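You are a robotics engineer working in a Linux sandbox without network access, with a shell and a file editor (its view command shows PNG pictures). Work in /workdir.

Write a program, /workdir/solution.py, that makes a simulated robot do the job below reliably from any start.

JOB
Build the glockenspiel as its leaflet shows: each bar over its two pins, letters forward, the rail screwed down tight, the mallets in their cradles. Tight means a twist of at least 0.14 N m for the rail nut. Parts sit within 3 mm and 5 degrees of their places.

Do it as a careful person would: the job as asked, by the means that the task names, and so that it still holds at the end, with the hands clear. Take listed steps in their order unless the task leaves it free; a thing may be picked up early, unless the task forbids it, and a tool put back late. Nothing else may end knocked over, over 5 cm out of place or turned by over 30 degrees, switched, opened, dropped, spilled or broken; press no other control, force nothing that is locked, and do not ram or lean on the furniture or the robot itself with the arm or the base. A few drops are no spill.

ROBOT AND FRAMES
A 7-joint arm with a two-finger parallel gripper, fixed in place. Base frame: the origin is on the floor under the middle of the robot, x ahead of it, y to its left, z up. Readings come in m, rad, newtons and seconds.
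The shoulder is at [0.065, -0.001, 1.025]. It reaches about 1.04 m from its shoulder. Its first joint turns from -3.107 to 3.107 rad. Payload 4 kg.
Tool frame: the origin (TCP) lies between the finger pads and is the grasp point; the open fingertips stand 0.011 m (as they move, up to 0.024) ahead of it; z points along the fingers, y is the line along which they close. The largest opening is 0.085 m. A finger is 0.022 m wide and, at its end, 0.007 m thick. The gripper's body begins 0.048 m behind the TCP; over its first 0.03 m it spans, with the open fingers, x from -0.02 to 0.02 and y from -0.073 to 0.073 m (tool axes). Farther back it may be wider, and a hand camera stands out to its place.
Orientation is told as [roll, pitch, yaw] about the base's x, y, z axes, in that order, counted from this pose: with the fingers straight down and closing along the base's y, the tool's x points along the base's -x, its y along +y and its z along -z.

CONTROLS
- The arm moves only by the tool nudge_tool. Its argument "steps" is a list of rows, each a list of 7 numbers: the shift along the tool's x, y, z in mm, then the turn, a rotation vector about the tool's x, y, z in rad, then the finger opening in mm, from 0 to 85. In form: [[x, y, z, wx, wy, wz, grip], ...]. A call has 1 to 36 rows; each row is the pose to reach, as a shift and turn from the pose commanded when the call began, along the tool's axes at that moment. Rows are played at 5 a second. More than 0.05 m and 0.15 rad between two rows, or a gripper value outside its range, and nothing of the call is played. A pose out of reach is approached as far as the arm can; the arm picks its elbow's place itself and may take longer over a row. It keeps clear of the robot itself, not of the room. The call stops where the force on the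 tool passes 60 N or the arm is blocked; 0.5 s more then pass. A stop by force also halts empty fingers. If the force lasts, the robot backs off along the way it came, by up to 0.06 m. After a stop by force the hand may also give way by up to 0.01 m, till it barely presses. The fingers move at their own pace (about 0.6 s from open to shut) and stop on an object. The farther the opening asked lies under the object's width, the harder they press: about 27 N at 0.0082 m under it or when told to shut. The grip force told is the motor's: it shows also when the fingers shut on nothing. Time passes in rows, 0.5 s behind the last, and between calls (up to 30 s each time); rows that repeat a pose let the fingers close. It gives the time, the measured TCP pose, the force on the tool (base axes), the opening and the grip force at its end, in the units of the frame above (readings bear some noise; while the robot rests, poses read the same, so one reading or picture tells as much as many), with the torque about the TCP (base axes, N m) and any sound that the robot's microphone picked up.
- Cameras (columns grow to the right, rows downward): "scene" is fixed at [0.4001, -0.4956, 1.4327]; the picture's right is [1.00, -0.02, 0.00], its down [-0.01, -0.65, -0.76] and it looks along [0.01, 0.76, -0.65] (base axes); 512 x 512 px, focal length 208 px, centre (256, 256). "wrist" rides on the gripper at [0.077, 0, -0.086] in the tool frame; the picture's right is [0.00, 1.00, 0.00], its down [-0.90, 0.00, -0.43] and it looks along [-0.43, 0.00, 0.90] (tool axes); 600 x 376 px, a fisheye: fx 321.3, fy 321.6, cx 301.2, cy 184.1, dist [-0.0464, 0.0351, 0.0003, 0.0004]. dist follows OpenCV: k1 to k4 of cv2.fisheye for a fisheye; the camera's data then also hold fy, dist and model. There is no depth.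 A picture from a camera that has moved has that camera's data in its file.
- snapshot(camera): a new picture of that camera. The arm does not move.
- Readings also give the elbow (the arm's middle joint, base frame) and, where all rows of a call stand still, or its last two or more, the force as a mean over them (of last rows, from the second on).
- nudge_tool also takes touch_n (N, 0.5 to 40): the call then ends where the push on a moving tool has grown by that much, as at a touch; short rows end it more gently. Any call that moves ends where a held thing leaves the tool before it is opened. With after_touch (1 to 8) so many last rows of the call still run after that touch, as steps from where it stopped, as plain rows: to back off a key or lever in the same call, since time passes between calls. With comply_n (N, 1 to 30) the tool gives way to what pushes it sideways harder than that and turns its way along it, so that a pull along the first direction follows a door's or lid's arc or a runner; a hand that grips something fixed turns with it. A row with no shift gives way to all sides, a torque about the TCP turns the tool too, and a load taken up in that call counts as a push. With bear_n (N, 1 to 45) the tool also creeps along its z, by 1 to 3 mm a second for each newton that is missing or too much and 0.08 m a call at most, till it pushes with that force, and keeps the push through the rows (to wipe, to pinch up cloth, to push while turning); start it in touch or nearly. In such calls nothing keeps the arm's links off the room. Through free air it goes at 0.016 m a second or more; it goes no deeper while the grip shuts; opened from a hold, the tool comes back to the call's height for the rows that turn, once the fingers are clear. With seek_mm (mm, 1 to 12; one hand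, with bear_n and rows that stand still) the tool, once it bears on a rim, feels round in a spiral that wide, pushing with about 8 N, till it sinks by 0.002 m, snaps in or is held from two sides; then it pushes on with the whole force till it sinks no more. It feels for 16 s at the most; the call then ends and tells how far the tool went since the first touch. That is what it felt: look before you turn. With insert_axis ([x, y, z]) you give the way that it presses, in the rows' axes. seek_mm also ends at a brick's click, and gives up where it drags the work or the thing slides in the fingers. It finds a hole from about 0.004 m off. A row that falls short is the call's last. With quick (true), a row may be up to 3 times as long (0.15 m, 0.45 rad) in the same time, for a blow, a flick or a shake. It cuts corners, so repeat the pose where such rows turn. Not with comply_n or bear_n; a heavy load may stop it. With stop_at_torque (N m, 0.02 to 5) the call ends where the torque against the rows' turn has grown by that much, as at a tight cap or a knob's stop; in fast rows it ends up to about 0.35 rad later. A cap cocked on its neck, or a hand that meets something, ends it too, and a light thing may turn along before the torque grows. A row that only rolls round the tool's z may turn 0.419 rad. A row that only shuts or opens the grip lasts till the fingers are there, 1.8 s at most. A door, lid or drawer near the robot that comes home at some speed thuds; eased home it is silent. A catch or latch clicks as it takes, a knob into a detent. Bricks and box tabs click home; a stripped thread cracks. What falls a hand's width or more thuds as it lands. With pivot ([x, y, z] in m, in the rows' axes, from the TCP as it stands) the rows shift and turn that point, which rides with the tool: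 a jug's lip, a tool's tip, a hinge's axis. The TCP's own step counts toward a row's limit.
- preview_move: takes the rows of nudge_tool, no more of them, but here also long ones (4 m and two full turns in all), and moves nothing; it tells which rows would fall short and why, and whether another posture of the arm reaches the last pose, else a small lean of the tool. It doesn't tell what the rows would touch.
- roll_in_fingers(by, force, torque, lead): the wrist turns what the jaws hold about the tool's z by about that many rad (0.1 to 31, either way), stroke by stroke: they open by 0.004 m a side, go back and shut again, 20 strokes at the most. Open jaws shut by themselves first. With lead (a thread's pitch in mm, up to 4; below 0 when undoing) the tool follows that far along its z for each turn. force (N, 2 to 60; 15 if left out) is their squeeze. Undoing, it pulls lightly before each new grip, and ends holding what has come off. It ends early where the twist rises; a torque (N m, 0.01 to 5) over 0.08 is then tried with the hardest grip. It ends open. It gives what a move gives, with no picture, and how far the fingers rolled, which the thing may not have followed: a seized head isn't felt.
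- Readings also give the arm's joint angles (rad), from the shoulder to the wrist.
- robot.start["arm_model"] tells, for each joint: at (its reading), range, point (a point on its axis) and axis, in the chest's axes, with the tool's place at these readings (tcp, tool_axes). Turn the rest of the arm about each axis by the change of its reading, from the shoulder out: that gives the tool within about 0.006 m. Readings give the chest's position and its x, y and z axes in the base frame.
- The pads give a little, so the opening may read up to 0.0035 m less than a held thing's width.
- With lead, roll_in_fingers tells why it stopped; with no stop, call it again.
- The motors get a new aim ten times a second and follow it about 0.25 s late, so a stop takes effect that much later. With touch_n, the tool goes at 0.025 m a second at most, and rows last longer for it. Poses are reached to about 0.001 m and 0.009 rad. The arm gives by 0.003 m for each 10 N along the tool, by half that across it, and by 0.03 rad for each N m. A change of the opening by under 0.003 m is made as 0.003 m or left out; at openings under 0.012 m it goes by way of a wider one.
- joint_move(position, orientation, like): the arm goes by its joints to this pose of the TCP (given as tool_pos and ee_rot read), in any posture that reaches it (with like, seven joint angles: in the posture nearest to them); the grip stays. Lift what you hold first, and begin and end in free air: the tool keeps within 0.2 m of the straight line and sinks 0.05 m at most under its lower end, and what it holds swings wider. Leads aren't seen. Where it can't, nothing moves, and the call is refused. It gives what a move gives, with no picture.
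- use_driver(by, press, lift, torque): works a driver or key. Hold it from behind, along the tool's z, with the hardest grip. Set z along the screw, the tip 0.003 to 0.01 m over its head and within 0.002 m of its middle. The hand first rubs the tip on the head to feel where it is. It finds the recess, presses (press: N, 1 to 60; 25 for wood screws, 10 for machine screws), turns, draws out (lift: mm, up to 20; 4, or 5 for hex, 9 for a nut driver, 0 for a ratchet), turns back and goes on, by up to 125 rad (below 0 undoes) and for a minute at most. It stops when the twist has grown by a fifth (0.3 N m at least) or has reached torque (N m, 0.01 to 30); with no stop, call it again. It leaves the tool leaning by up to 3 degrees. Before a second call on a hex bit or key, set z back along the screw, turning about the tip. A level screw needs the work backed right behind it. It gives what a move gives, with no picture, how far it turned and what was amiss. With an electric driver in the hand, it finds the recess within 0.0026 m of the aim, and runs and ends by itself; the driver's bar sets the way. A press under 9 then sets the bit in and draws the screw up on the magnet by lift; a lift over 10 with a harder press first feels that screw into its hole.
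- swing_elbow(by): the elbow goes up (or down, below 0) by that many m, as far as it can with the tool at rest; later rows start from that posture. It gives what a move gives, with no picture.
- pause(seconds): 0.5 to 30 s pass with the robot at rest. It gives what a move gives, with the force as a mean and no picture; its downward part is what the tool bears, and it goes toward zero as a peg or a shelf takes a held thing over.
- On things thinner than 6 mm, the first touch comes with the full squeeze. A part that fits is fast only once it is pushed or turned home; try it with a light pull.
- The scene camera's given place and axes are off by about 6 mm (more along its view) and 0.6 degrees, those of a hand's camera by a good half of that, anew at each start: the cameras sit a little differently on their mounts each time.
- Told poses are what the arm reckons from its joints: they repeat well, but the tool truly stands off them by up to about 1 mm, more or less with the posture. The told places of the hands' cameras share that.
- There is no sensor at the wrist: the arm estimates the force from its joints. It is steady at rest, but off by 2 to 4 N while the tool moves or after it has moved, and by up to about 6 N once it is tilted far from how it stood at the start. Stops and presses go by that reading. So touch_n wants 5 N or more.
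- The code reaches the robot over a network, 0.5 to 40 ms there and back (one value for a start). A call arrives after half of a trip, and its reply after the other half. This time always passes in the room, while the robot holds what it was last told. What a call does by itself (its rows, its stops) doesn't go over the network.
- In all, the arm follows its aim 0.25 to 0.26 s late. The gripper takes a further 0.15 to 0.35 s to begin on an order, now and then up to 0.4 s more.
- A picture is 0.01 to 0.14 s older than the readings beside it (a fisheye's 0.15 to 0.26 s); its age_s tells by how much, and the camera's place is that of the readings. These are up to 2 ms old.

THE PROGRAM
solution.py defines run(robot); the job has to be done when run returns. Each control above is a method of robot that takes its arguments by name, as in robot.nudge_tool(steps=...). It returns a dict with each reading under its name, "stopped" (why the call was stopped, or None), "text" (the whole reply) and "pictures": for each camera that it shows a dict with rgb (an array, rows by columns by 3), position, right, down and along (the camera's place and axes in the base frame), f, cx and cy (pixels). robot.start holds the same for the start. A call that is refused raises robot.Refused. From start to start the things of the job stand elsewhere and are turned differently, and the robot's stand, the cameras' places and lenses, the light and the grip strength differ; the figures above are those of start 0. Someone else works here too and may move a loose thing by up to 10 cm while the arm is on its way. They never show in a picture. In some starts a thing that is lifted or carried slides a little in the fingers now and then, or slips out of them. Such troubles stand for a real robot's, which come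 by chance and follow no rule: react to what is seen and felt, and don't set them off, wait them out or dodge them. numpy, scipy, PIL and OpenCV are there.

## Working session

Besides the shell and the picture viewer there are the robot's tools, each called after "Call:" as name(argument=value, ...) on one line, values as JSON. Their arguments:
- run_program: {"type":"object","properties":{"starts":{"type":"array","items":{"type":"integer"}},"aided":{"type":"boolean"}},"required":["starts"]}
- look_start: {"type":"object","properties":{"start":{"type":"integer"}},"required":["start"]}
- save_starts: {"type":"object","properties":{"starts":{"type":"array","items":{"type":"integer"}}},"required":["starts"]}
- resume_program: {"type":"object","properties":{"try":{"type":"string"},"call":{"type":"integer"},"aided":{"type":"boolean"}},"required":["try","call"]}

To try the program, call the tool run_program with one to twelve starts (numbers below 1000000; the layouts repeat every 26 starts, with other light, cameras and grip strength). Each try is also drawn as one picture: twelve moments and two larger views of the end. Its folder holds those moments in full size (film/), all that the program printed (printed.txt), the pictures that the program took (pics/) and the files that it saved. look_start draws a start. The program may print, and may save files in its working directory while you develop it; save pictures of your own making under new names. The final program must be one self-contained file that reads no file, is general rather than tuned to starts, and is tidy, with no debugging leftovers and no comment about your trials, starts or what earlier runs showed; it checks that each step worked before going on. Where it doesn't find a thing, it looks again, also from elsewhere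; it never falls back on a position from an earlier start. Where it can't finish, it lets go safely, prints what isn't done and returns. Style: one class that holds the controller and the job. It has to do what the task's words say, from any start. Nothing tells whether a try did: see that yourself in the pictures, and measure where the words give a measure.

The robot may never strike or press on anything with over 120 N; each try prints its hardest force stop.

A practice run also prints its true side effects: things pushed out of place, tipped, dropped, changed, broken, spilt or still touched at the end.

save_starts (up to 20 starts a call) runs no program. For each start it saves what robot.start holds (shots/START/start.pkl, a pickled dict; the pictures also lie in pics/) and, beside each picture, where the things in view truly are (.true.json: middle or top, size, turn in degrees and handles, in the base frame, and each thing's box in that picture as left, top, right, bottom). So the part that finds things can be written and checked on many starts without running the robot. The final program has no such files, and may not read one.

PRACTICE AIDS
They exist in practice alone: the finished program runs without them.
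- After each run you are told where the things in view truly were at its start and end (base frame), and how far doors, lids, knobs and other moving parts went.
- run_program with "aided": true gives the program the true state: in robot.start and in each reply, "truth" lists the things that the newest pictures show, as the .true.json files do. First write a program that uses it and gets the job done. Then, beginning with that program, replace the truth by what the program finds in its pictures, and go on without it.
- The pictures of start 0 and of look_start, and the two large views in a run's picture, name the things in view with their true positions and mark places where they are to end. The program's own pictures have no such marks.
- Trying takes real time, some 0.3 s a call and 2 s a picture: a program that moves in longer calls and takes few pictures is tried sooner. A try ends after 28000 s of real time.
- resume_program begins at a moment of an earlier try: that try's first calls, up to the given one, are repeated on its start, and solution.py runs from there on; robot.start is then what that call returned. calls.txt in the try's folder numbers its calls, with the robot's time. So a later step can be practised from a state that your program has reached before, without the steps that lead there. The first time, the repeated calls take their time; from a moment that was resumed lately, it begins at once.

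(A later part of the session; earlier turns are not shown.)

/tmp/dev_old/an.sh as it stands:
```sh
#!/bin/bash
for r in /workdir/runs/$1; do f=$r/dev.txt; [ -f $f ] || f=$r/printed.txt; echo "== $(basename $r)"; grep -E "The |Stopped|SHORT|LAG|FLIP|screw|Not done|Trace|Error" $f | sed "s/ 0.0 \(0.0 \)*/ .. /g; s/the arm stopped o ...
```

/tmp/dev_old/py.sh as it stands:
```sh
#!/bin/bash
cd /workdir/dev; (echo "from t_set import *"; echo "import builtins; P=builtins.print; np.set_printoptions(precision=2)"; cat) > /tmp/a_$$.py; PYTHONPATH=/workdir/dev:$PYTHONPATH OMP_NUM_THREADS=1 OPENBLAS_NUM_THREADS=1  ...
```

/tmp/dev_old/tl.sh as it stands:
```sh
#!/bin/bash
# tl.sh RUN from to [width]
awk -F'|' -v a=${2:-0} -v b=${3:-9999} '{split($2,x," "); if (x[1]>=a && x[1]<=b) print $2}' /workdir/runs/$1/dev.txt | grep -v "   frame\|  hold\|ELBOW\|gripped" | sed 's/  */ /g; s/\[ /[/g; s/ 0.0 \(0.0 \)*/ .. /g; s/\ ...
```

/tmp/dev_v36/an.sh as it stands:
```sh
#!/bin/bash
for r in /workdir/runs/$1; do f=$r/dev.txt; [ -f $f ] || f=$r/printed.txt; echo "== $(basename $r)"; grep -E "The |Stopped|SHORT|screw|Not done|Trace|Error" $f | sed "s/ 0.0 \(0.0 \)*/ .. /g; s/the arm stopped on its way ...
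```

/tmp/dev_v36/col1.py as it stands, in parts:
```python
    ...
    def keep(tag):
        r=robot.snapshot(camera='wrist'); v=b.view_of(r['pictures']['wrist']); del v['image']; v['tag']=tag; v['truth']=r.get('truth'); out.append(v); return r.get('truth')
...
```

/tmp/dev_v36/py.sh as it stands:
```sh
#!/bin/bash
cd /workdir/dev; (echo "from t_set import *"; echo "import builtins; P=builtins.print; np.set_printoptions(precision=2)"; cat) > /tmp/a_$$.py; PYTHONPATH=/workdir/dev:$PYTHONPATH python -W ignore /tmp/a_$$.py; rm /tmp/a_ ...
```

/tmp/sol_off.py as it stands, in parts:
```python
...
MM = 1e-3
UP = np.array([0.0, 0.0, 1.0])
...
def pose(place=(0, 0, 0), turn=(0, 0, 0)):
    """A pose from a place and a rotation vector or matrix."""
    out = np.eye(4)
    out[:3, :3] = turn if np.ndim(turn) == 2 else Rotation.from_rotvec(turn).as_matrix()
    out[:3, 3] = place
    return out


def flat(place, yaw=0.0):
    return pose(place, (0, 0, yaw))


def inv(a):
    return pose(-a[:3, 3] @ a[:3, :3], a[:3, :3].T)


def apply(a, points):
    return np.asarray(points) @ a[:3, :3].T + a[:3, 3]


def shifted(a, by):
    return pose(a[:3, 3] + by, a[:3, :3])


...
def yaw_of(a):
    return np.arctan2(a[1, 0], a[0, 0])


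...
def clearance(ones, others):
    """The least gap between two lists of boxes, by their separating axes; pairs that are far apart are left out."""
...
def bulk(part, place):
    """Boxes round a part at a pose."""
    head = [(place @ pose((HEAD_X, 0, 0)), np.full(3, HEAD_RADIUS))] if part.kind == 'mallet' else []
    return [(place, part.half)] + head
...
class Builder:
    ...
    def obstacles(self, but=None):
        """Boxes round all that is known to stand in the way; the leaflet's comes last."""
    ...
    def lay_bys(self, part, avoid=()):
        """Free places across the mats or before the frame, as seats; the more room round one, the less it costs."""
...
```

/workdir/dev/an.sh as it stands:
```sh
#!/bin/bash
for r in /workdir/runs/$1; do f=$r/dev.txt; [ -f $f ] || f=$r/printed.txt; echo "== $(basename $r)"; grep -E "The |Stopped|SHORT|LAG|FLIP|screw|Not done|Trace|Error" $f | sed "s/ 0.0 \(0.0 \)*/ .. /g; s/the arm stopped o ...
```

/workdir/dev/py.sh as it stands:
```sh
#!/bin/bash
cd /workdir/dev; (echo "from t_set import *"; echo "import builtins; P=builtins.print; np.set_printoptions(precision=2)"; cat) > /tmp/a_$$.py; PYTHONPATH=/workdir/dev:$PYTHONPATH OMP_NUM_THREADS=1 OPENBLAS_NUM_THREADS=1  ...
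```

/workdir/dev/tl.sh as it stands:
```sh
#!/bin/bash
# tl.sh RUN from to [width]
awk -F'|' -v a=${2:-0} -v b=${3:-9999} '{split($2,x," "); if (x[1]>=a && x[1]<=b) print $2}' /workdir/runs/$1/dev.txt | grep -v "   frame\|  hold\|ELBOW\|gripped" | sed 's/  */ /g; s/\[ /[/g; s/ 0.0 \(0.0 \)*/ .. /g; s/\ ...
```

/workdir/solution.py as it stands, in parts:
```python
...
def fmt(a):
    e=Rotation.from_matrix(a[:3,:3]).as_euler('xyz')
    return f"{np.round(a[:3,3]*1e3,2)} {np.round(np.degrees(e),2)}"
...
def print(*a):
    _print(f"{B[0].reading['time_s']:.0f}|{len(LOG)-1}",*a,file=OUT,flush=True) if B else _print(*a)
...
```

```bash
cd /workdir/dev; python - <<'E'
s=open('t_chain.txt').read()
a=s.index("        sp=b.lay_bys(p)"); c=s.index("        p.pose=s;")
s2=s[:a]+'''        if keep[i] is None: continue
        ob=b.obstacles(p); A=keep[i]; Z=b.frame@p.seat
        for _ in range(200):
            u=rng.uniform(); xy=(A*(1-u)+Z*u)[:2,3]+rng.normal(size=2)*0.04; yaw=yaw_of(A)+rng.normal()*{'bar':0.7,'rail':0.2,'nut':3,'mallet':0.3}[K]
            ss=[flat((*xy,b.table+z*MM+p.half[2]+6*MM*(K=='mallet')),yaw) for z in (0,5,12,15,32,42)]
            ok=[s for s in ss if clearance(bulk(p,shifted(s,0.5*MM*UP)),ob)>0]
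            if ok and clearance(bulk(p,shifted(ok[0],-3.5*MM*UP)),ob)<0 and clearance([(shifted(ok[0],-(11 if K=='mallet' else 4)*MM*UP),p.half*(0.5,1,1))],ob)<0: break
        s=ok[0] if ok else A
'''+s[c:]
s2=s2.replace("out.append('-'.join(ch))","out.append('-'.join(ch)+(str(np.round(apply(inv(b.frame),p.pose[:3,3])*1e3).astype(int).tolist()+[i,round(np.degrees(yaw_of(inv(b.frame)@p.pose)))]).replace(' ','') if not ch[-1].startswith('put') else ''))")
open('t_chain2.txt','w').write(s2)
E
cat > ch.sh <<'E'
#!/bin/bash
export K=$1 N=$2; (H=0 ./py.sh < t_chain2.txt > /tmp/c0 &  H=1 ./py.sh < t_chain2.txt > /tmp/c1; wait); cat /tmp/c0 /tmp/c1 > /tmp/c_$1
awk '{for(i=3;i<=NF;i++){n=split($i,a,"-"); if($i ~ /put!?$/) c[n-1]++; else printf "%s:%s ",$1,$i}} END{print ""; for(k in c) printf "%s steps:%d  ",k,c[k]; print ""}' /tmp/c_$1
E
chmod +x ch.sh; for k in bar rail mallet nut; do echo $k; ./ch.sh $k 9; done
```

```text
bar

1 steps:152  2 steps:21  3 steps:57  4 steps:4  
rail
start77:-STUCK[26,21,16,8,-174] _start6:-STUCK[11,23,16,8,-172] start60:-STUCK[5,133,4,8,-176] 
1 steps:226  2 steps:4  3 steps:1  
mallet
_start7:-STUCK[70,-22,21,np.int64(11),11] start72:-STUCK[49,-29,21,np.int64(11),13] 
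1 steps:110  2 steps:5  
nut
Still running in the background as job /tmp/bash_jobs.1000/196e0803d7b4 (pid 16907).
```

```bash
tail -3 /tmp/bash_jobs.1000/196e0803d7b4/stdout | sed 's/np.int64//g'; cat /tmp/bash_jobs.1000/196e0803d7b4/stderr | tail -5; cd /workdir/dev; ./tl.sh 062_start74 108 125 130; grep "screw" ../runs/062*/dev.txt | sed 's/.*screw//; s/ 0.0 \(0.0 \)*/ .. /g' | cut -c1-100
```

```text
nut
_start9:D-STUCK[106,38,18,(10),-52] start71:D-STUCK[-34,-39,18,(9),-38] start64:D-STUCK[-123,38,18,(9),-41] start68:D-STUCK[87,-16,18,(10),-46] start66:D-STUCK[-102,99,18,(9),-19] start62:-STUCK[-77,106,18,(9),-52] 
1 steps:155  3 steps:56  4 steps:17  
108 sits rear mallet 3 [0.46 -0.22 1.19] [0. 0.59 0.1 ] 0.86
109 front mallet seen put [-314 55 19 ] [0. 0 3.15] 0.8 tool [-274 57 69] [179 -0.11 2.89] 0.02
111 sink 0.1 [0.13 0.46 1.2 ] [0.24 0.14 0.07] 
114 sits front mallet 3 [0.37 0.43 -2.53] [0 -0.47 -0.08] 0.44
114 The front mallet: it does not sit in its place.
117 sits front mallet 3 [0.79 0.18 0.72] [0 0.5 -0.1] 0.72
120 sits rear mallet 3 [0.77 -0.33 1.84] [0. 1.29 0.11] 0.91
120 sits front mallet 3 [0.45 0.75 -1.47] [0 -0.08 -0.18] 0.45
123 sits front mallet 3 [0.06 0.18 -0.46] [0 0.05 -0.13] 0.54
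123 The glockenspiel is built.
 2.2 7.0 .. 0.9 0.6 0.6
 2.2 7.0 .. 0.9 0.0S 0.0S
 2.2 7.0 .. 0.8 0.0S 0.0S
 1.8 6.9 .. 0.0S 1.6 1.2
 1.5 6.4 .. 0.7 0.0S 1.0
 1.5 6.2 .. 0.7 1.6
 2.2 7.4 .. 0.0S 0.0S 0.0S 0.0S
 1.8 6.9 .. 0.0S 0.0S 0.4S
 2.2 7.4 .. 0.0S 0.0S 0.0S 0.0S
 1.8 7.2 .. 0.0S 0.0S 0.0S 0.0S
 2.2 6.7 .. 1.0 1.6
 2.2 6.7 .. 1.0 1.6
 2.2 6.7 .. 0.9 1.4
 2.2 7.0 .. 0.5 0.9 0.0S
```

Call:
run_program(starts=[83,84,85,86,87,88,89,90,91,92])

```text
start 83: the program ran to its end; ended at 1138 s after 718 calls; force stops 0; side effects: none; picture: runs/063_start83/film.png
truly, at the start (base frame, m): glockenspiel frame middle [0.559, 0.364, 0.756], turned -45.0 degrees; tone bar middle [0.298, 0.502, 0.742], turned -47.0 degrees; tone bar middle [0.815, 0.044, 0.742], turned -46.0 degrees; tone bar middle [0.706, 0.156, 0.742], turned -46.0 degrees; tone bar middle [0.226, 0.578, 0.742], turned -47.0 degrees; tone bar middle [0.743, 0.119, 0.742], turned -46.0 degrees; tone bar middle [0.333, 0.464, 0.742], turned -47.0 degrees; tone bar middle [0.779, 0.082, 0.742], turned -46.0 degrees; tone bar middle [0.262, 0.54, 0.742], turned -47.0 degrees; keeper rail middle [0.427, 0.262, 0.729], turned 130.0 degrees; mallet middle [0.413, 0.643, 0.744], turned -47.0 degrees; mallet middle [0.893, 0.223, 0.744], turned -46.0 degrees; rail nut middle [0.315, 0.679, 0.736], turned 71.0 degrees; rail nut middle [0.772, 0.298, 0.731], turned 154.0 degrees; parts rest middle [0.804, 0.142, 0.738], turned -46.0 degrees; patch lead middle [0.828, -0.107, 0.728]
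truly, at the end (base frame, m): glockenspiel frame middle [0.558, 0.365, 0.756], turned -45.0 degrees; tone bar middle [0.5, 0.46, 0.759], turned -45.0 degrees; tone bar middle [0.524, 0.44, 0.759], turned -45.0 degrees; tone bar middle [0.547, 0.419, 0.759], turned -44.0 degrees; tone bar middle [0.57, 0.398, 0.759], turned -45.0 degrees; tone bar middle [0.593, 0.378, 0.759], turned -45.0 degrees; tone bar middle [0.616, 0.358, 0.759], turned -45.0 degrees; tone bar middle [0.639, 0.337, 0.759], turned -44.0 degrees; tone bar middle [0.662, 0.315, 0.759], turned -45.0 degrees; keeper rail middle [0.605, 0.413, 0.772], turned 135.0 degrees; mallet middle [0.497, 0.297, 0.751], turned -45.0 degrees; mallet middle [0.515, 0.316, 0.751], turned -45.0 degrees; rail nut middle [0.503, 0.516, 0.782], turned 34.0 degrees; rail nut middle [0.71, 0.31, 0.782], turned 136.0 degrees; parts rest middle [0.323, 0.562, 0.738], turned -47.0 degrees; glockenspiel leaflet middle [0.749, 0.554, 0.858], turned -45.0 degrees
truly, parts that move: c six piano key turns from 0 (shut) to 3 (open) degrees: -0 at the start, -0 to -0 on the way, -0 at the end; b five piano key turns from 0 (shut) to 3 (open) degrees: -0 at the start, -0 to -0 on the way, -0 at the end; a sharp five piano key turns from 0 (shut) to 3 (open) degrees: -0 at the start, -0 to -0 on the way, -0 at the end; g sharp five piano key turns from 0 (shut) to 3 (open) degrees: -0 at the start, -0 to -0 on the way, -0 at the end
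left []

start 84: the program ran to its end; ended at 1131 s after 707 calls; force stops 0; side effects: none; picture: runs/063_start84/film.png
truly, at the start (base frame, m): glockenspiel frame middle [0.538, 0.343, 0.756], turned -47.0 degrees; tone bar middle [0.26, 0.459, 0.742], turned -46.0 degrees; tone bar middle [0.759, -0.005, 0.742], turned -39.0 degrees; tone bar middle [0.638, 0.092, 0.742], turned -39.0 degrees; tone bar middle [0.187, 0.534, 0.742], turned -46.0 degrees; tone bar middle [0.678, 0.06, 0.742], turned -39.0 degrees; tone bar middle [0.296, 0.422, 0.742], turned -46.0 degrees; tone bar middle [0.719, 0.027, 0.742], turned -39.0 degrees; tone bar middle [0.223, 0.496, 0.742], turned -46.0 degrees; keeper rail middle [0.416, 0.204, 0.729], turned 127.0 degrees; mallet middle [0.373, 0.601, 0.744], turned -46.0 degrees; mallet middle [0.814, 0.182, 0.744], turned -39.0 degrees; rail nut middle [0.459, 0.649, 0.731], turned 75.0 degrees; rail nut middle [0.726, 0.188, 0.736], turned -121.0 degrees; parts rest middle [0.284, 0.52, 0.738], turned -46.0 degrees
truly, at the end (base frame, m): glockenspiel frame middle [0.538, 0.343, 0.756], turned -47.0 degrees; tone bar middle [0.483, 0.44, 0.759], turned -47.0 degrees; tone bar middle [0.505, 0.418, 0.759], turned -46.0 degrees; tone bar middle [0.528, 0.397, 0.759], turned -46.0 degrees; tone bar middle [0.551, 0.376, 0.759], turned -47.0 degrees; tone bar middle [0.573, 0.354, 0.759], turned -47.0 degrees; tone bar middle [0.596, 0.334, 0.759], turned -46.0 degrees; tone bar middle [0.619, 0.312, 0.759], turned -47.0 degrees; tone bar middle [0.64, 0.289, 0.759], turned -46.0 degrees; keeper rail middle [0.586, 0.389, 0.772], turned 133.0 degrees; mallet middle [0.474, 0.277, 0.751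], turned -46.0 degrees; mallet middle [0.493, 0.295, 0.751], turned -47.0 degrees; rail nut middle [0.487, 0.495, 0.782], turned 43.0 degrees; rail nut middle [0.687, 0.283, 0.782], turned -153.0 degrees; parts rest middle [0.284, 0.52, 0.738], turned -46.0 degrees; glockenspiel leaflet middle [0.733, 0.502, 0.858], turned -44.0 degrees
truly, parts that move: c six piano key turns from 0 (shut) to 3 (open) degrees: -0 at the start, -0 to -0 on the way, -0 at the end; a sharp five piano key turns from 0 (shut) to 3 (open) degrees: -0 at the start, -0 to -0 on the way, -0 at the end; b five piano key turns from 0 (shut) to 3 (open) degrees: -0 at the start, -0 to -0 on the way, -0 at the end
left []

start 85: the program ran to its end; ended at 1026 s after 639 calls; force stops 0; side effects: none; picture: runs/063_start85/film.png
truly, at the start (base frame, m): glockenspiel frame middle [0.58, 0.255, 0.756], turned -43.0 degrees; tone bar middle [0.339, 0.382, 0.742], turned -42.0 degrees; tone bar middle [0.773, -0.084, 0.742], turned -57.0 degrees; tone bar middle [0.689, 0.047, 0.742], turned -57.0 degrees; tone bar middle [0.262, 0.451, 0.742], turned -42.0 degrees; tone bar middle [0.717, 0.003, 0.742], turned -57.0 degrees; tone bar middle [0.378, 0.347, 0.742], turned -42.0 degrees; tone bar middle [0.745, -0.04, 0.742], turned -57.0 degrees; tone bar middle [0.301, 0.416, 0.742], turned -42.0 degrees; keeper rail middle [0.48, 0.144, 0.729], turned -48.0 degrees; mallet middle [0.443, 0.531, 0.744], turned -42.0 degrees; mallet middle [0.885, 0.076, 0.744], turned -57.0 degrees; rail nut middle [0.473, 0.604, 0.731], turned 112.0 degrees; rail nut middle [0.51, 0.037, 0.731], turned 145.0 degrees; parts rest middle [0.36, 0.444, 0.738], turned -42.0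 degrees
truly, at the end (base frame, m): glockenspiel frame middle [0.58, 0.255, 0.756], turned -43.0 degrees; tone bar middle [0.518, 0.348, 0.759], turned -43.0 degrees; tone bar middle [0.543, 0.33, 0.759], turned -43.0 degrees; tone bar middle [0.567, 0.31, 0.759], turned -43.0 degrees; tone bar middle [0.59, 0.29, 0.759], turned -43.0 degrees; tone bar middle [0.614, 0.27, 0.759], turned -43.0 degrees; tone bar middle [0.639, 0.25, 0.759], turned -43.0 degrees; tone bar middle [0.662, 0.23, 0.759], turned -43.0 degrees; tone bar middle [0.686, 0.209, 0.759], turned -43.0 degrees; keeper rail middle [0.626, 0.305, 0.772], turned -43.0 degrees; mallet middle [0.538, 0.204, 0.751], turned -43.0 degrees; mallet middle [0.52, 0.186, 0.751], turned -43.0 degrees; rail nut middle [0.52, 0.405, 0.782], turned 94.0 degrees; rail nut middle [0.733, 0.205, 0.782], turned 131.0 degrees; parts rest middle [0.36, 0.444, 0.738], turned -42.0 degrees; parts rest middle [0.782, 0.015, 0.738], turned -57.0 degrees
truly, parts that move: c six piano key turns from 0 (shut) to 3 (open) degrees: -0 at the start, -0 to -0 on the way, -0 at the end; b five piano key turns from 0 (shut) to 3 (open) degrees: -0 at the start, -0 to -0 on the way, -0 at the end
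left []

start 86: the program ran to its end; ended at 1069 s after 671 calls; force stops 0; side effects: none; picture: runs/063_start86/film.png
truly, at the start (base frame, m): glockenspiel frame middle [0.655, 0.303, 0.756], turned -49.0 degrees; tone bar middle [0.381, 0.425, 0.742], turned -45.0 degrees; tone bar middle [0.835, -0.029, 0.742], turned -45.0 degrees; tone bar middle [0.725, 0.081, 0.742], turned -45.0 degrees; tone bar middle [0.308, 0.498, 0.742], turned -45.0 degrees; tone bar middle [0.762, 0.044, 0.742], turned -45.0 degrees; tone bar middle [0.418, 0.388, 0.742], turned -45.0 degrees; tone bar middle [0.798, 0.008, 0.742], turned -45.0 degrees; tone bar middle [0.344, 0.462, 0.742], turned -45.0 degrees; keeper rail middle [0.491, 0.171, 0.729], turned -47.0 degrees; mallet middle [0.493, 0.568, 0.744], turned -45.0 degrees; mallet middle [0.91, 0.151, 0.744], turned -45.0 degrees; rail nut middle [0.267, 0.511, 0.731], turned -71.0 degrees; c six piano key middle [0.157, 0.676, 0.794], turned to -0.0 degrees (shut 0.0, open 3.0); b five piano key middle [0.135, 0.684, 0.794], turned to -0.0 degrees (shut 0.0, open 3.0); a five piano key middle [0.118, 0.702, 0.794], turned to -0.0 degrees (shut 0.0, open 3.0)
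truly, at the end (base frame, m): glockenspiel frame middle [0.653, 0.304, 0.756], turned -50.0 degrees; tone bar middle [0.602, 0.404, 0.759], turned -50.0 degrees; tone bar middle [0.625, 0.381, 0.759], turned -50.0 degrees; tone bar middle [0.646, 0.36, 0.759], turned -50.0 degrees; tone bar middle [0.667, 0.337, 0.759], turned -50.0 degrees; tone bar middle [0.688, 0.314, 0.759], turned -50.0 degrees; tone bar middle [0.71, 0.292, 0.759], turned -50.0 degrees; tone bar middle [0.732, 0.27, 0.759], turned -50.0 degrees; tone bar middle [0.752, 0.247, 0.759], turned -50.0 degrees; keeper rail middle [0.704, 0.347, 0.772], turned -50.0 degrees; mallet middle [0.585, 0.242, 0.751], turned -50.0 degrees; mallet middle [0.606, 0.258, 0.751], turned -50.0 degrees; rail nut middle [0.61, 0.459, 0.782], turned -130.0 degrees; rail nut middle [0.799, 0.236, 0.782], turned -144.0 degrees; parts rest middle [0.406, 0.486, 0.738], turned -45.0 degrees; glockenspiel leaflet middle [0.793, 0.503, 0.858], turned -45.0 degrees
truly, parts that move: c six piano key turns from 0 (shut) to 3 (open) degrees: -0 at the start, -0 to -0 on the way, -0 at the end; b five piano key turns from 0 (shut) to 3 (open) degrees: -0 at the start, -0 to -0 on the way, -0 at the end; a five piano key turns from 0 (shut) to 3 (open) degrees: -0 at the start, -0 to -0 on the way, -0 at the end; a sharp five piano key turns from 0 (shut) to 3 (open) degrees: -0 at the start, -0 to -0 on the way, -0 at the end
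left []

start 87: the program ran to its end; ended at 1049 s after 657 calls; force stops 0; side effects: none; picture: runs/063_start87/film.png
truly, at the start (base frame, m): glockenspiel frame middle [0.612, 0.251, 0.756], turned -45.0 degrees; tone bar middle [0.334, 0.39, 0.742], turned -48.0 degrees; tone bar middle [0.785, -0.091, 0.742], turned -48.0 degrees; tone bar middle [0.681, 0.025, 0.742], turned -48.0 degrees; tone bar middle [0.264, 0.467, 0.742], turned -48.0 degrees; tone bar middle [0.716, -0.014, 0.742], turned -48.0 degrees; tone bar middle [0.369, 0.352, 0.742], turned -48.0 degrees; tone bar middle [0.751, -0.053, 0.742], turned -48.0 degrees; tone bar middle [0.299, 0.429, 0.742], turned -48.0 degrees; keeper rail middle [0.484, 0.145, 0.729], turned -43.0 degrees; mallet middle [0.452, 0.528, 0.744], turned -48.0 degrees; mallet middle [0.871, 0.084, 0.744], turned -48.0 degrees; rail nut middle [0.453, 0.126, 0.731], turned 131.0 degrees; rail nut middle [0.845, 0.054, 0.736], turned -66.0 degrees
truly, at the end (base frame, m): glockenspiel frame middle [0.612, 0.251, 0.756], turned -46.0 degrees; tone bar middle [0.554, 0.347, 0.759], turned -46.0 degrees; tone bar middle [0.578, 0.326, 0.759], turned -45.0 degrees; tone bar middle [0.602, 0.306, 0.759], turned -46.0 degrees; tone bar middle [0.623, 0.284, 0.759], turned -46.0 degrees; tone bar middle [0.646, 0.264, 0.759], turned -45.0 degrees; tone bar middle [0.669, 0.243, 0.759], turned -45.0 degrees; tone bar middle [0.692, 0.222, 0.759], turned -45.0 degrees; tone bar middle [0.715, 0.201, 0.759], turned -46.0 degrees; keeper rail middle [0.66, 0.298, 0.772], turned -46.0 degrees; mallet middle [0.549, 0.185, 0.751], turned -46.0 degrees; mallet middle [0.567, 0.204, 0.751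], turned -46.0 degrees; rail nut middle [0.558, 0.403, 0.782], turned 110.0 degrees; rail nut middle [0.762, 0.194, 0.782], turned -91.0 degrees; parts rest middle [0.778, 0.007, 0.738], turned -48.0 degrees; parts rest middle [0.361, 0.45, 0.738], turned -48.0 degrees
truly, parts that move: c six piano key turns from 0 (shut) to 3 (open) degrees: -0 at the start, -0 to -0 on the way, -0 at the end; b five piano key turns from 0 (shut) to 3 (open) degrees: -0 at the start, -0 to -0 on the way, -0 at the end; a sharp five piano key turns from 0 (shut) to 3 (open) degrees: -0 at the start, -0 to -0 on the way, -0 at the end; b four piano key turns from 0 (shut) to 3 (open) degrees: -0 at the start, -0 to -0 on the way, -0 at the end; g sharp four piano key turns from 0 (shut) to 3 (open) degrees: -0 at the start, -0 to -0 on the way, -0 at the end
left []

start 88: the program ran to its end; ended at 1026 s after 650 calls; force stops 0; side effects: none; picture: runs/063_start88/film.png
truly, at the start (base frame, m): glockenspiel frame middle [0.544, 0.323, 0.756], turned -45.0 degrees; tone bar middle [0.281, 0.458, 0.742], turned -45.0 degrees; tone bar middle [0.746, 0.022, 0.742], turned -46.0 degrees; tone bar middle [0.637, 0.134, 0.742], turned -46.0 degrees; tone bar middle [0.207, 0.531, 0.742], turned -45.0 degrees; tone bar middle [0.674, 0.097, 0.742], turned -46.0 degrees; tone bar middle [0.318, 0.421, 0.742], turned -45.0 degrees; tone bar middle [0.71, 0.06, 0.742], turned -46.0 degrees; tone bar middle [0.244, 0.494, 0.742], turned -45.0 degrees; keeper rail middle [0.397, 0.191, 0.729], turned 131.0 degrees; mallet middle [0.392, 0.602, 0.744], turned -45.0 degrees; mallet middle [0.823, 0.202, 0.744], turned -46.0 degrees; rail nut middle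 [0.338, 0.32, 0.731], turned 145.0 degrees; rail nut middle [0.806, 0.154, 0.736], turned -119.0 degrees; parts rest middle [0.735, 0.12, 0.738], turned -46.0 degrees
truly, at the end (base frame, m): glockenspiel frame middle [0.544, 0.324, 0.756], turned -45.0 degrees; tone bar middle [0.486, 0.419, 0.759], turned -45.0 degrees; tone bar middle [0.509, 0.399, 0.759], turned -45.0 degrees; tone bar middle [0.533, 0.379, 0.759], turned -45.0 degrees; tone bar middle [0.555, 0.356, 0.759], turned -45.0 degrees; tone bar middle [0.579, 0.337, 0.759], turned -45.0 degrees; tone bar middle [0.602, 0.316, 0.759], turned -45.0 degrees; tone bar middle [0.625, 0.295, 0.759], turned -45.0 degrees; tone bar middle [0.647, 0.274, 0.759], turned -45.0 degrees; keeper rail middle [0.592, 0.371, 0.772], turned 135.0 degrees; mallet middle [0.482, 0.257, 0.751], turned -45.0 degrees; mallet middle [0.499, 0.275, 0.751], turned -45.0 degrees; rail nut middle [0.489, 0.475, 0.782], turned 118.0 degrees; rail nut middle [0.694, 0.268, 0.782], turned -149.0 degrees; parts rest middle [0.735, 0.121, 0.738], turned -46.0 degrees; parts rest middle [0.305, 0.519, 0.738], turned -45.0 degrees
truly, parts that move: c six piano key turns from 0 (shut) to 3 (open) degrees: -0 at the start, -0 to -0 on the way, -0 at the end; b five piano key turns from 0 (shut) to 3 (open) degrees: -0 at the start, -0 to -0 on the way, -0 at the end
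left []

start 89: the program ran to its end; ended at 1253 s after 788 calls; force stops 0; side effects: none; picture: runs/063_start89/film.png
truly, at the start (base frame, m): glockenspiel frame middle [0.589, 0.305, 0.756], turned -47.0 degrees; tone bar middle [0.314, 0.43, 0.742], turned -45.0 degrees; tone bar middle [0.785, -0.052, 0.742], turned -46.0 degrees; tone bar middle [0.677, 0.059, 0.742], turned -46.0 degrees; tone bar middle [0.24, 0.503, 0.742], turned -45.0 degrees; tone bar middle [0.713, 0.022, 0.742], turned -46.0 degrees; tone bar middle [0.351, 0.394, 0.742], turned -45.0 degrees; tone bar middle [0.749, -0.015, 0.742], turned -46.0 degrees; tone bar middle [0.277, 0.467, 0.742], turned -45.0 degrees; keeper rail middle [0.487, 0.155, 0.729], turned -54.0 degrees; mallet middle [0.425, 0.574, 0.744], turned -45.0 degrees; mallet middle [0.863, 0.127, 0.744], turned -46.0 degrees; rail nut middle [0.18, 0.402, 0.731], turned 14.0 degrees; parts rest middle [0.338, 0.491, 0.738], turned -45.0 degrees
truly, at the end (base frame, m): glockenspiel frame middle [0.588, 0.305, 0.756], turned -47.0 degrees; tone bar middle [0.533, 0.402, 0.759], turned -47.0 degrees; tone bar middle [0.556, 0.381, 0.759], turned -47.0 degrees; tone bar middle [0.579, 0.359, 0.759], turned -47.0 degrees; tone bar middle [0.6, 0.338, 0.759], turned -46.0 degrees; tone bar middle [0.623, 0.317, 0.759], turned -47.0 degrees; tone bar middle [0.646, 0.295, 0.759], turned -47.0 degrees; tone bar middle [0.668, 0.274, 0.759], turned -47.0 degrees; tone bar middle [0.69, 0.252, 0.759], turned -47.0 degrees; keeper rail middle [0.637, 0.351, 0.772], turned -47.0 degrees; mallet middle [0.523, 0.24, 0.751], turned -47.0 degrees; mallet middle [0.543, 0.257, 0.751], turned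 -47.0 degrees; rail nut middle [0.538, 0.458, 0.782], turned -14.0 degrees; rail nut middle [0.738, 0.244, 0.782], turned 58.0 degrees; glockenspiel leaflet middle [0.757, 0.474, 0.858], turned -46.0 degrees; parts rest middle [0.338, 0.491, 0.738], turned -45.0 degrees
truly, parts that move: a sharp five piano key turns from 0 (shut) to 3 (open) degrees: -0 at the start, -0 to -0 on the way, -0 at the end; g sharp five piano key turns from 0 (shut) to 3 (open) degrees: -0 at the start, -0 to -0 on the way, -0 at the end; c six piano key turns from 0 (shut) to 3 (open) degrees: -0 at the start, -0 to -0 on the way, -0 at the end; b five piano key turns from 0 (shut) to 3 (open) degrees: -0 at the start, -0 to -0 on the way, -0 at the end; a five piano key turns from 0 (shut) to 3 (open) degrees: -0 at the start, -0 to -0 on the way, -0 at the end
left []

start 90: the program ran to its end; ended at 1161 s after 704 calls; force stops 0; side effects: none; picture: runs/063_start90/film.png
truly, at the start (base frame, m): glockenspiel frame middle [0.587, 0.164, 0.756], turned -43.0 degrees; tone bar middle [0.363, 0.321, 0.742], turned -45.0 degrees; tone bar middle [0.797, -0.16, 0.742], turned -47.0 degrees; tone bar middle [0.691, -0.046, 0.742], turned -47.0 degrees; tone bar middle [0.289, 0.395, 0.742], turned -45.0 degrees; tone bar middle [0.727, -0.084, 0.742], turned -47.0 degrees; tone bar middle [0.399, 0.285, 0.742], turned -45.0 degrees; tone bar middle [0.762, -0.122, 0.742], turned -47.0 degrees; tone bar middle [0.326, 0.358, 0.742], turned -45.0 degrees; keeper rail middle [0.482, 0.057, 0.729], turned -48.0 degrees; mallet middle [0.475, 0.465, 0.744], turned -45.0 degrees; mallet middle [0.88, 0.017, 0.744], turned -47.0 degrees; rail nut middle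 [0.536, 0.525, 0.731], turned 53.0 degrees; parts rest middle [0.387, 0.382, 0.738], turned -45.0 degrees; c six piano key middle [0.121, 0.57, 0.794], turned to -0.0 degrees (shut 0.0, open 3.0); b five piano key middle [0.099, 0.578, 0.794], turned to -0.0 degrees (shut 0.0, open 3.0)
truly, at the end (base frame, m): glockenspiel frame middle [0.586, 0.164, 0.756], turned -44.0 degrees; tone bar middle [0.525, 0.257, 0.759], turned -43.0 degrees; tone bar middle [0.549, 0.237, 0.759], turned -43.0 degrees; tone bar middle [0.574, 0.219, 0.759], turned -43.0 degrees; tone bar middle [0.597, 0.198, 0.759], turned -43.0 degrees; tone bar middle [0.62, 0.178, 0.759], turned -43.0 degrees; tone bar middle [0.645, 0.158, 0.759], turned -43.0 degrees; tone bar middle [0.667, 0.138, 0.759], turned -44.0 degrees; tone bar middle [0.691, 0.117, 0.759], turned -43.0 degrees; keeper rail middle [0.633, 0.212, 0.772], turned -43.0 degrees; mallet middle [0.526, 0.096, 0.751], turned -44.0 degrees; mallet middle [0.544, 0.114, 0.751], turned -44.0 degrees; rail nut middle [0.527, 0.313, 0.782], turned 146.0 degrees; rail nut middle [0.738, 0.112, 0.782], turned 49.0 degrees; parts rest middle [0.789, -0.062, 0.738], turned -47.0 degrees; parts rest middle [0.387, 0.382, 0.738], turned -45.0 degrees
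truly, parts that move: c six piano key turns from 0 (shut) to 3 (open) degrees: -0 at the start, -0 to -0 on the way, -0 at the end; b five piano key turns from 0 (shut) to 3 (open) degrees: -0 at the start, -0 to -0 on the way, -0 at the end; a sharp five piano key turns from 0 (shut) to 3 (open) degrees: -0 at the start, -0 to -0 on the way, -0 at the end
left []

start 91: the program ran to its end; ended at 1050 s after 641 calls; force stops 0; side effects: none; picture: runs/063_start91/film.png
truly, at the start (base frame, m): glockenspiel frame middle [0.581, 0.23, 0.756], turned -48.0 degrees; tone bar middle [0.31, 0.354, 0.742], turned -45.0 degrees; tone bar middle [0.778, -0.122, 0.742], turned -37.0 degrees; tone bar middle [0.653, -0.029, 0.742], turned -37.0 degrees; tone bar middle [0.237, 0.428, 0.742], turned -45.0 degrees; tone bar middle [0.694, -0.06, 0.742], turned -37.0 degrees; tone bar middle [0.347, 0.317, 0.742], turned -45.0 degrees; tone bar middle [0.736, -0.091, 0.742], turned -37.0 degrees; tone bar middle [0.274, 0.391, 0.742], turned -45.0 degrees; keeper rail middle [0.434, 0.084, 0.729], turned -50.0 degrees; mallet middle [0.422, 0.498, 0.744], turned -45.0 degrees; mallet middle [0.826, 0.067, 0.744], turned -37.0 degrees; rail nut middle [0.465, 0.549, 0.731], turned -92.0 degrees; parts rest middle [0.334, 0.415, 0.738], turned -45.0 degrees; parts rest middle [0.751, -0.027, 0.738], turned -37.0 degrees; glockenspiel leaflet middle [0.746, 0.397, 0.858], turned -46.0 degrees
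truly, at the end (base frame, m): glockenspiel frame middle [0.579, 0.231, 0.756], turned -48.0 degrees; tone bar middle [0.526, 0.33, 0.759], turned -48.0 degrees; tone bar middle [0.549, 0.307, 0.759], turned -48.0 degrees; tone bar middle [0.571, 0.287, 0.759], turned -48.0 degrees; tone bar middle [0.592, 0.264, 0.759], turned -48.0 degrees; tone bar middle [0.614, 0.241, 0.759], turned -48.0 degrees; tone bar middle [0.637, 0.221, 0.759], turned -48.0 degrees; tone bar middle [0.659, 0.199, 0.759], turned -49.0 degrees; tone bar middle [0.68, 0.176, 0.759], turned -48.0 degrees; keeper rail middle [0.63, 0.276, 0.772], turned -49.0 degrees; mallet middle [0.513, 0.167, 0.751], turned -49.0 degrees; mallet middle [0.532, 0.185, 0.751], turned -48.0 degrees; rail nut middle [0.533, 0.385, 0.782], turned -120.0 degrees; rail nut middle [0.727, 0.167, 0.782], turned 110.0 degrees; glockenspiel leaflet middle [0.746, 0.397, 0.858], turned -46.0 degrees; parts rest middle [0.334, 0.415, 0.738], turned -45.0 degrees
truly, parts that move: c six piano key turns from 0 (shut) to 3 (open) degrees: -0 at the start, -0 to -0 on the way, -0 at the end; a sharp five piano key turns from 0 (shut) to 3 (open) degrees: -0 at the start, -0 to -0 on the way, -0 at the end; b five piano key turns from 0 (shut) to 3 (open) degrees: -0 at the start, -0 to -0 on the way, -0 at the end
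left []

start 92: the program ran to its end; ended at 1069 s after 670 calls; force stops 0; side effects: none; picture: runs/063_start92/film.png
truly, at the start (base frame, m): glockenspiel frame middle [0.482, 0.36, 0.756], turned -46.0 degrees; tone bar middle [0.25, 0.497, 0.742], turned -43.0 degrees; tone bar middle [0.711, 0.039, 0.742], turned -42.0 degrees; tone bar middle [0.595, 0.143, 0.742], turned -42.0 degrees; tone bar middle [0.173, 0.567, 0.742], turned -43.0 degrees; tone bar middle [0.634, 0.108, 0.742], turned -42.0 degrees; tone bar middle [0.288, 0.461, 0.742], turned -43.0 degrees; tone bar middle [0.673, 0.074, 0.742], turned -42.0 degrees; tone bar middle [0.212, 0.532, 0.742], turned -43.0 degrees; keeper rail middle [0.387, 0.248, 0.729], turned -41.0 degrees; mallet middle [0.356, 0.644, 0.744], turned -43.0 degrees; mallet middle [0.776, 0.223, 0.744], turned -42.0 degrees; rail nut middle [0.369, 0.525, 0.736], turned 1.0 degrees; rail nut middle [0.497, 0.076, 0.731], turned -43.0 degrees; parts rest middle [0.271, 0.558, 0.738], turned -43.0 degrees; c six piano key middle [0.015, 0.747, 0.794], turned to -0.0 degrees (shut 0.0, open 3.0)
truly, at the end (base frame, m): glockenspiel frame middle [0.481, 0.36, 0.756], turned -46.0 degrees; tone bar middle [0.424, 0.457, 0.759], turned -46.0 degrees; tone bar middle [0.448, 0.436, 0.759], turned -46.0 degrees; tone bar middle [0.471, 0.415, 0.759], turned -46.0 degrees; tone bar middle [0.493, 0.393, 0.759], turned -46.0 degrees; tone bar middle [0.516, 0.373, 0.759], turned -46.0 degrees; tone bar middle [0.539, 0.352, 0.759], turned -46.0 degrees; tone bar middle [0.562, 0.331, 0.759], turned -46.0 degrees; tone bar middle [0.584, 0.309, 0.759], turned -46.0 degrees; keeper rail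 middle [0.529, 0.407, 0.772], turned -46.0 degrees; mallet middle [0.418, 0.294, 0.751], turned -46.0 degrees; mallet middle [0.436, 0.313, 0.751], turned -46.0 degrees; rail nut middle [0.428, 0.512, 0.782], turned -31.0 degrees; rail nut middle [0.631, 0.302, 0.782], turned -76.0 degrees; parts rest middle [0.272, 0.559, 0.738], turned -43.0 degrees; parts rest middle [0.694, 0.136, 0.738], turned -42.0 degrees
truly, parts that move: c six piano key turns from 0 (shut) to 3 (open) degrees: -0 at the start, -0 to -0 on the way, -0 at the end; a sharp five piano key turns from 0 (shut) to 3 (open) degrees: -0 at the start, -0 to -0 on the way, -0 at the end; b five piano key turns from 0 (shut) to 3 (open) degrees: -0 at the start, -0 to -0 on the way, -0 at the end
left []
```

```bash
cd /workdir/dev; ./an.sh '063*' 110 | grep -v "screw\|is built" | head -70;  grep "screw" ../runs/063*/dev.txt | sed 's/.*screw//; s/ 0.0 \(0.0 \)*/ .. /g' | cut -c1-100 | tr '\n' ';'
```

```text
== 063_start83
121|25 The yellow bar: stopped in row 5: the held thing left the tool
176|36 The green bar: stopped in row 8: the held thing left the tool
209|43 The green bar: stopped in row 5: the held thing left the tool
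== 063_start84
77|17 The red bar: stopped in row 6: the held thing left the tool
130|28 The orange bar: stopped in row 4: the held thing left the tool
== 063_start85
== 063_start86
== 063_start87
== 063_start88
== 063_start89
140|29 The green bar: stopped in row 19: the held thing left the tool
258|53 The pink bar: it does not lie well in the fingers.
326|64 The rail: stopped in row 3: the held thing left the tool
1070|100 The right nut: it is not yet tight on the rail.
1143|107 The rear mallet: stopped in row 10: the held thing left the tool
== 063_start90
88|19 The red bar: it slipped out of the fingers.
317|63 The left nut: it is not where it was.
354|70 The left nut: stopped in row 14: the held thing left the tool
== 063_start91
== 063_start92
183|37 The blue bar: stopped in row 14: the held thing left the tool
 2.2 7.0 .. 0.0S 1.5 0.4S; 1.8 6.6 0.0S .. 0.4S 1.5; 2.2 7.4 .. 0.0S .. 0.0S 0.0S 0.0S 0.0S; 2.2 7.4 .. 0.0S .. 0.4 0.0S 0.0S 0.0S; 2.2 7.0 .. 0.0S 0.5S 0.0S; 2.2 7.0 .. 1.7 0.5 0.5; 1.8 6.9 .. 0.0S 0.6S 0.7; 1.5 6.2 .. 1.7 0.7; 2.2 6.7 .. 1.0S 1.3; 1.8 6.9 .. 1.6 0.0S 1.0; 2.2 7.4 .. 0.6 0.0S 0.0S 0.0S; 2.2 7.4 .. 0.0S 0.0S 0.0S 0.0S; 2.2 7.0 .. 0.0S 1.5 0.0S; 1.8 6.9 .. 0.0S .. 0.0S 0.7 1.2; 1.8 1.1 0.0S 0.0S 0.0S 1.2; 2.2 6.7 .. 1.4 1.1; 2.2 7.0 .. 0.4 1.1 0.0S; 2.2 7.0 .. 1.0 0.0S 1.0; 2.2 7.0 .. 0.0S 0.7 0.0S; 2.2 7.0 .. 1.4 0.0S 0.0S; 2.2 7.4 .. 0.0S 0.0S 0.0S 0.0S;
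```

```bash
cd /workdir/dev; mkdir -p old/v63; cp p?_*.py old/v63/; cat > fin.sh <<'E'
#!/bin/bash
# builds the clean solution.py
cd /workdir/dev
(cat p0_head.py; echo; echo; cat p1_motion.py; echo; cat p2_find.py; echo; sed '/./,$!d' p3_cal.py; echo; sed '/./,$!d' p4_job.py) | grep -v '# DEV$' > ${1:-../solution.py}
E
chmod +x fin.sh; ./fin.sh /tmp/clean.py; python - <<'E'
import ast,re,collections
s=open('/tmp/clean.py').read(); t=ast.parse(s)
print(len(s.splitlines()),'lines', collections.Counter(min(len(l)//5*5,135) for l in s.splitlines() if len(l)>115))
names=collections.Counter(re.findall(r'[A-Za-z_]\w*',s))
defs=[n.name for n in ast.walk(t) if isinstance(n,(ast.FunctionDef,ast.ClassDef))]+[x.id for n in t.body if isinstance(n,ast.Assign) for x in ast.walk(n.targets[0]) if isinstance(x,ast.Name)]+[a.asname or a.name for n in t.body if isinstance(n,(ast.Import,ast.ImportFrom)) for a in n.names]
print('unused',[d for d in defs if names[d]<2])
for f in ast.walk(t):
    if isinstance(f,ast.FunctionDef):
        st={n.id for n in ast.walk(f) if isinstance(n,ast.Name) and isinstance(n.ctx,ast.Store)}|{a.arg for a in f.args.args}
        ld={n.id for n in ast.walk(f) if isinstance(n,ast.Name) and isinstance(n.ctx,ast.Load)}
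        u=st-ld-{'_','self'}
        if u: print(f.name,u)
print('nodoc',[f.name for f in ast.walk(t) if isinstance(f,ast.FunctionDef) and not ast.get_docstring(f) and f.end_lineno-f.lineno>5])
print(re.findall(r'\n\n\n\n|[ \t]+\n',s), 'DEV' in s, 'fmt(' in s)
E
awk 'length>120{print FILENAME":"FNR": "$0}' p?_*.py | grep -v '# DEV$' | cut -c1-175
```

```text
1747 lines Counter({120: 48, 115: 32, 125: 8, 130: 1, 135: 1})
unused ['__init__']
leaflet_outline {'eye'}
nodoc ['frame_outline', 'make_bar', 'make_rail', 'make_nut', '__init__', 'pick', 'put', 'prepare', 'build', 'sweeps']
[] False False
p0_head.py:209:     return np.vstack([box_outline(eye, pose(), half, step=2.5 * MM, creases=True)] + holes * bool(abs(unit(eye)[2]) > 0.4))
p0_head.py:242:     return np.vstack([shaft, ball_outline(eye, HEAD_X * axis, HEAD_RADIUS, axis, (0.6, 0.6, 0.6), spread=2.3, count=30)])
p0_head.py:302:             span((-100, -38, 0), (100, -29, 14)), span((-81, 109, 0), (-71, 132, 26)), span((75, 109, 0), (85, 132, 26))]
p0_head.py:367:         grips = [(cost + 400 * high + (lean < 0), grip_at(x * np.cos(heading), high - depth, heading, lean, 2 * half[1]))
p0_head.py:368:                  for (cost, x), high, heading, lean in product(spots, (0, 1.5 * MM), (0, np.pi), np.arange(-4, 5) * 0.15)]
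p0_head.py:371:     return [form(False, outline, half, depth), form(True, partial(turned_outline, outline, [0, 2, 1]), half[[0, 2, 1]], 0)]
p0_head.py:377:     forms = slab_forms(partial(bar_outline, index), np.array([length, BAR_WIDTH, BAR_HEIGHT]) / 2, spots, BAR_HEIGHT / 2)
p0_head.py:401:                            for aside, heading, lean in product((0, -7 * MM, 7 * MM), (0, np.pi), np.arange(-3, 7) * 0.15)])
p0_head.py:411:     grips = [(15 * abs(x - 0.04) + 200 * high + (lean < 0), pose(turn=(roll, 0, 0)) @ grip_at(x, high - 6 * MM, 0, lean, width))
p0_head.py:415:     lying = dict(on_edge=False, outline=mallet_outline, half=np.array([HEAD_X + HEAD_RADIUS, SHAFT_RADIUS, SHAFT_RADIUS]))
p2_find.py:9:             pixels = self.project(view, np.stack(np.broadcast_arrays(eye[0] + steps, eye[1] + steps[:, None], level), -1))
p2_find.py:13:                 return eye + (np.r_[eye[:2] + (np.array(at) - 360) * cell, level] - eye) * (eye[2] - z) / (eye[2] - level)
p2_find.py:63:                 found.append((score[row, column], plan.place(cv2.invertAffineTransform(turn) @ (column, row, 1), z), yaw))
p2_find.py:66:             if len(best) < 10 and all((np.abs(apply(inv(other), place)[:2]) > (20 * MM, 3 * MM)).any() for other in best):
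p2_find.py:189:             found = [flat(spot, yaw) for spot in self.dark_spots(view, middle, False) for yaw in np.arange(6) * np.pi / 6]
p2_find.py:232:                     guess = self.fit([view], part.outline, guess, (8, 8, 5, 200 if part.on_edge else tip / 2, tip / 2, 100))[0]
p2_find.py:243:                 slack = {'nut': (3, 3, 3, 0, 0, 60), 'mallet': (5, 5, 4, 0, tip, 30)}.get(part.kind, (5, 5, 4, tip, tip, 30))
p2_find.py:248:                     starts = [(guess, slack, (6, 4, 3, 2)), (level, np.multiply(slack, (1, 1, 0, 0, 0, 1)), (6, 4, 3, 2))]
p3_cal.py:9:         fits = [self.fit([view], frame_outline, guess, (15, 15, 15, 5, 5, 100), (10, 6, 4, 3, 2, 1.5), self.on_frame(guess))
p3_cal.py:45:             errors = [apply(view['told'] @ trim @ inv(view['camera']) @ place, points) - frame for view, place in sightings]
p3_cal.py:53:                                                     np.linspace(-0.1, -0.04, 7), PLATE[2]) for view, place in sightings]), 0)
p3_cal.py:101:         views = [self.look_at(place[:3, 3], distance, turn, slant) for turn, slant in ((0.9, 0.4), (-0.9, 0.4), (0, -0.4))]
p3_cal.py:131:         near = np.abs(apply(free, corners) - apply(level, corners))[:, 2].max() < (3 if part.kind == 'nut' else 1.5) * MM
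p3_cal.py:146:                     found += [(*self.settle(views, part, place), form) for _, place in self.search(views, part, astray=True)[:2]]
p3_cal.py:149:                 place, form = place @ pose(turn=(-np.copysign(np.pi / 2, place[2, 1]), 0, 0)), part.forms[not form['on_edge']]
p3_cal.py:161:         """Finds a part anew: where it last was, round that place, or anywhere on the table, at last even if it is faint."""
p3_cal.py:186:                 and (not other.done or other.kind == 'mallet') and clearance(bulk(part, part.pose), bulk(other, other.pose)) < within]
p3_cal.py:191:                 for box in bulk(part, frame @ part.seat) + [(frame @ part.seat, np.r_[part.half[0], 3 * MM, 8 * MM])] * (part.kind == 'bar')]
p3_cal.py:196:         place, share = self.fit(views, frame_outline, self.frame, (3, 3, 0.7, 1.5, 1.5, 15), (10, 6, 4, 3, 2, 1.5), hidden)
p4_job.py:20:         return strain + 100 * max(0, 4 * MM - room) + 20 * max(0, 15 * MM - to_leaflet) + 200 * max(0, 3 * MM - to_leaflet)
p4_job.py:28:             least, best = min((least, best), (tools[index][0] + self.effort(tools[index][1], opening, obstacles), index))
p4_job.py:34:         cost, index = self.easiest([(extra, frame @ seat @ back) for extra, seat in seats], part.width + 7 * MM, obstacles)
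p4_job.py:40:         for bound, extra, grip in sorted(((extra + self.strain(part.pose @ grip), extra, grip) for extra, grip in grips),
p4_job.py:47:             cost, opening = min((extra + narrow + max(self.effort(tool, part.width + spare, obstacles) for tool in tools),
p4_job.py:59:             spots = [self.frame @ flat((x, y, part.half[2])) for x, y in product(np.linspace(-0.03, 0.03, 7), (-0.15, -0.135))]
p4_job.py:70:         """The spots, each with the added cost of taking a part on from there, by one of the grips to one of the seats."""
p4_job.py:116:             return max(self.effort(shifted(tool, share * by + 2 * MM * UP), 0.0, obstacles) for share in (0, 0.3, 0.7, 1))
p4_job.py:132:                 if topples or any(self.effort(there @ grip, part.width + 11 * MM, obstacles) < 2.5 for _, grip in part.grips):
p4_job.py:141:                         for cost, tool in sorted(((pushing(tool, by), tool) for tool in tools), key=lambda way: way[0])[:1]:
p4_job.py:259:         """Sets a nut that is upside down on its rim, or lays flat what stands on its edge, a nut with its +x face up."""
p4_job.py:371:         """The pose of a part at its seat, and how far its ends are beside and above that; infinite if it is not there."""
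```

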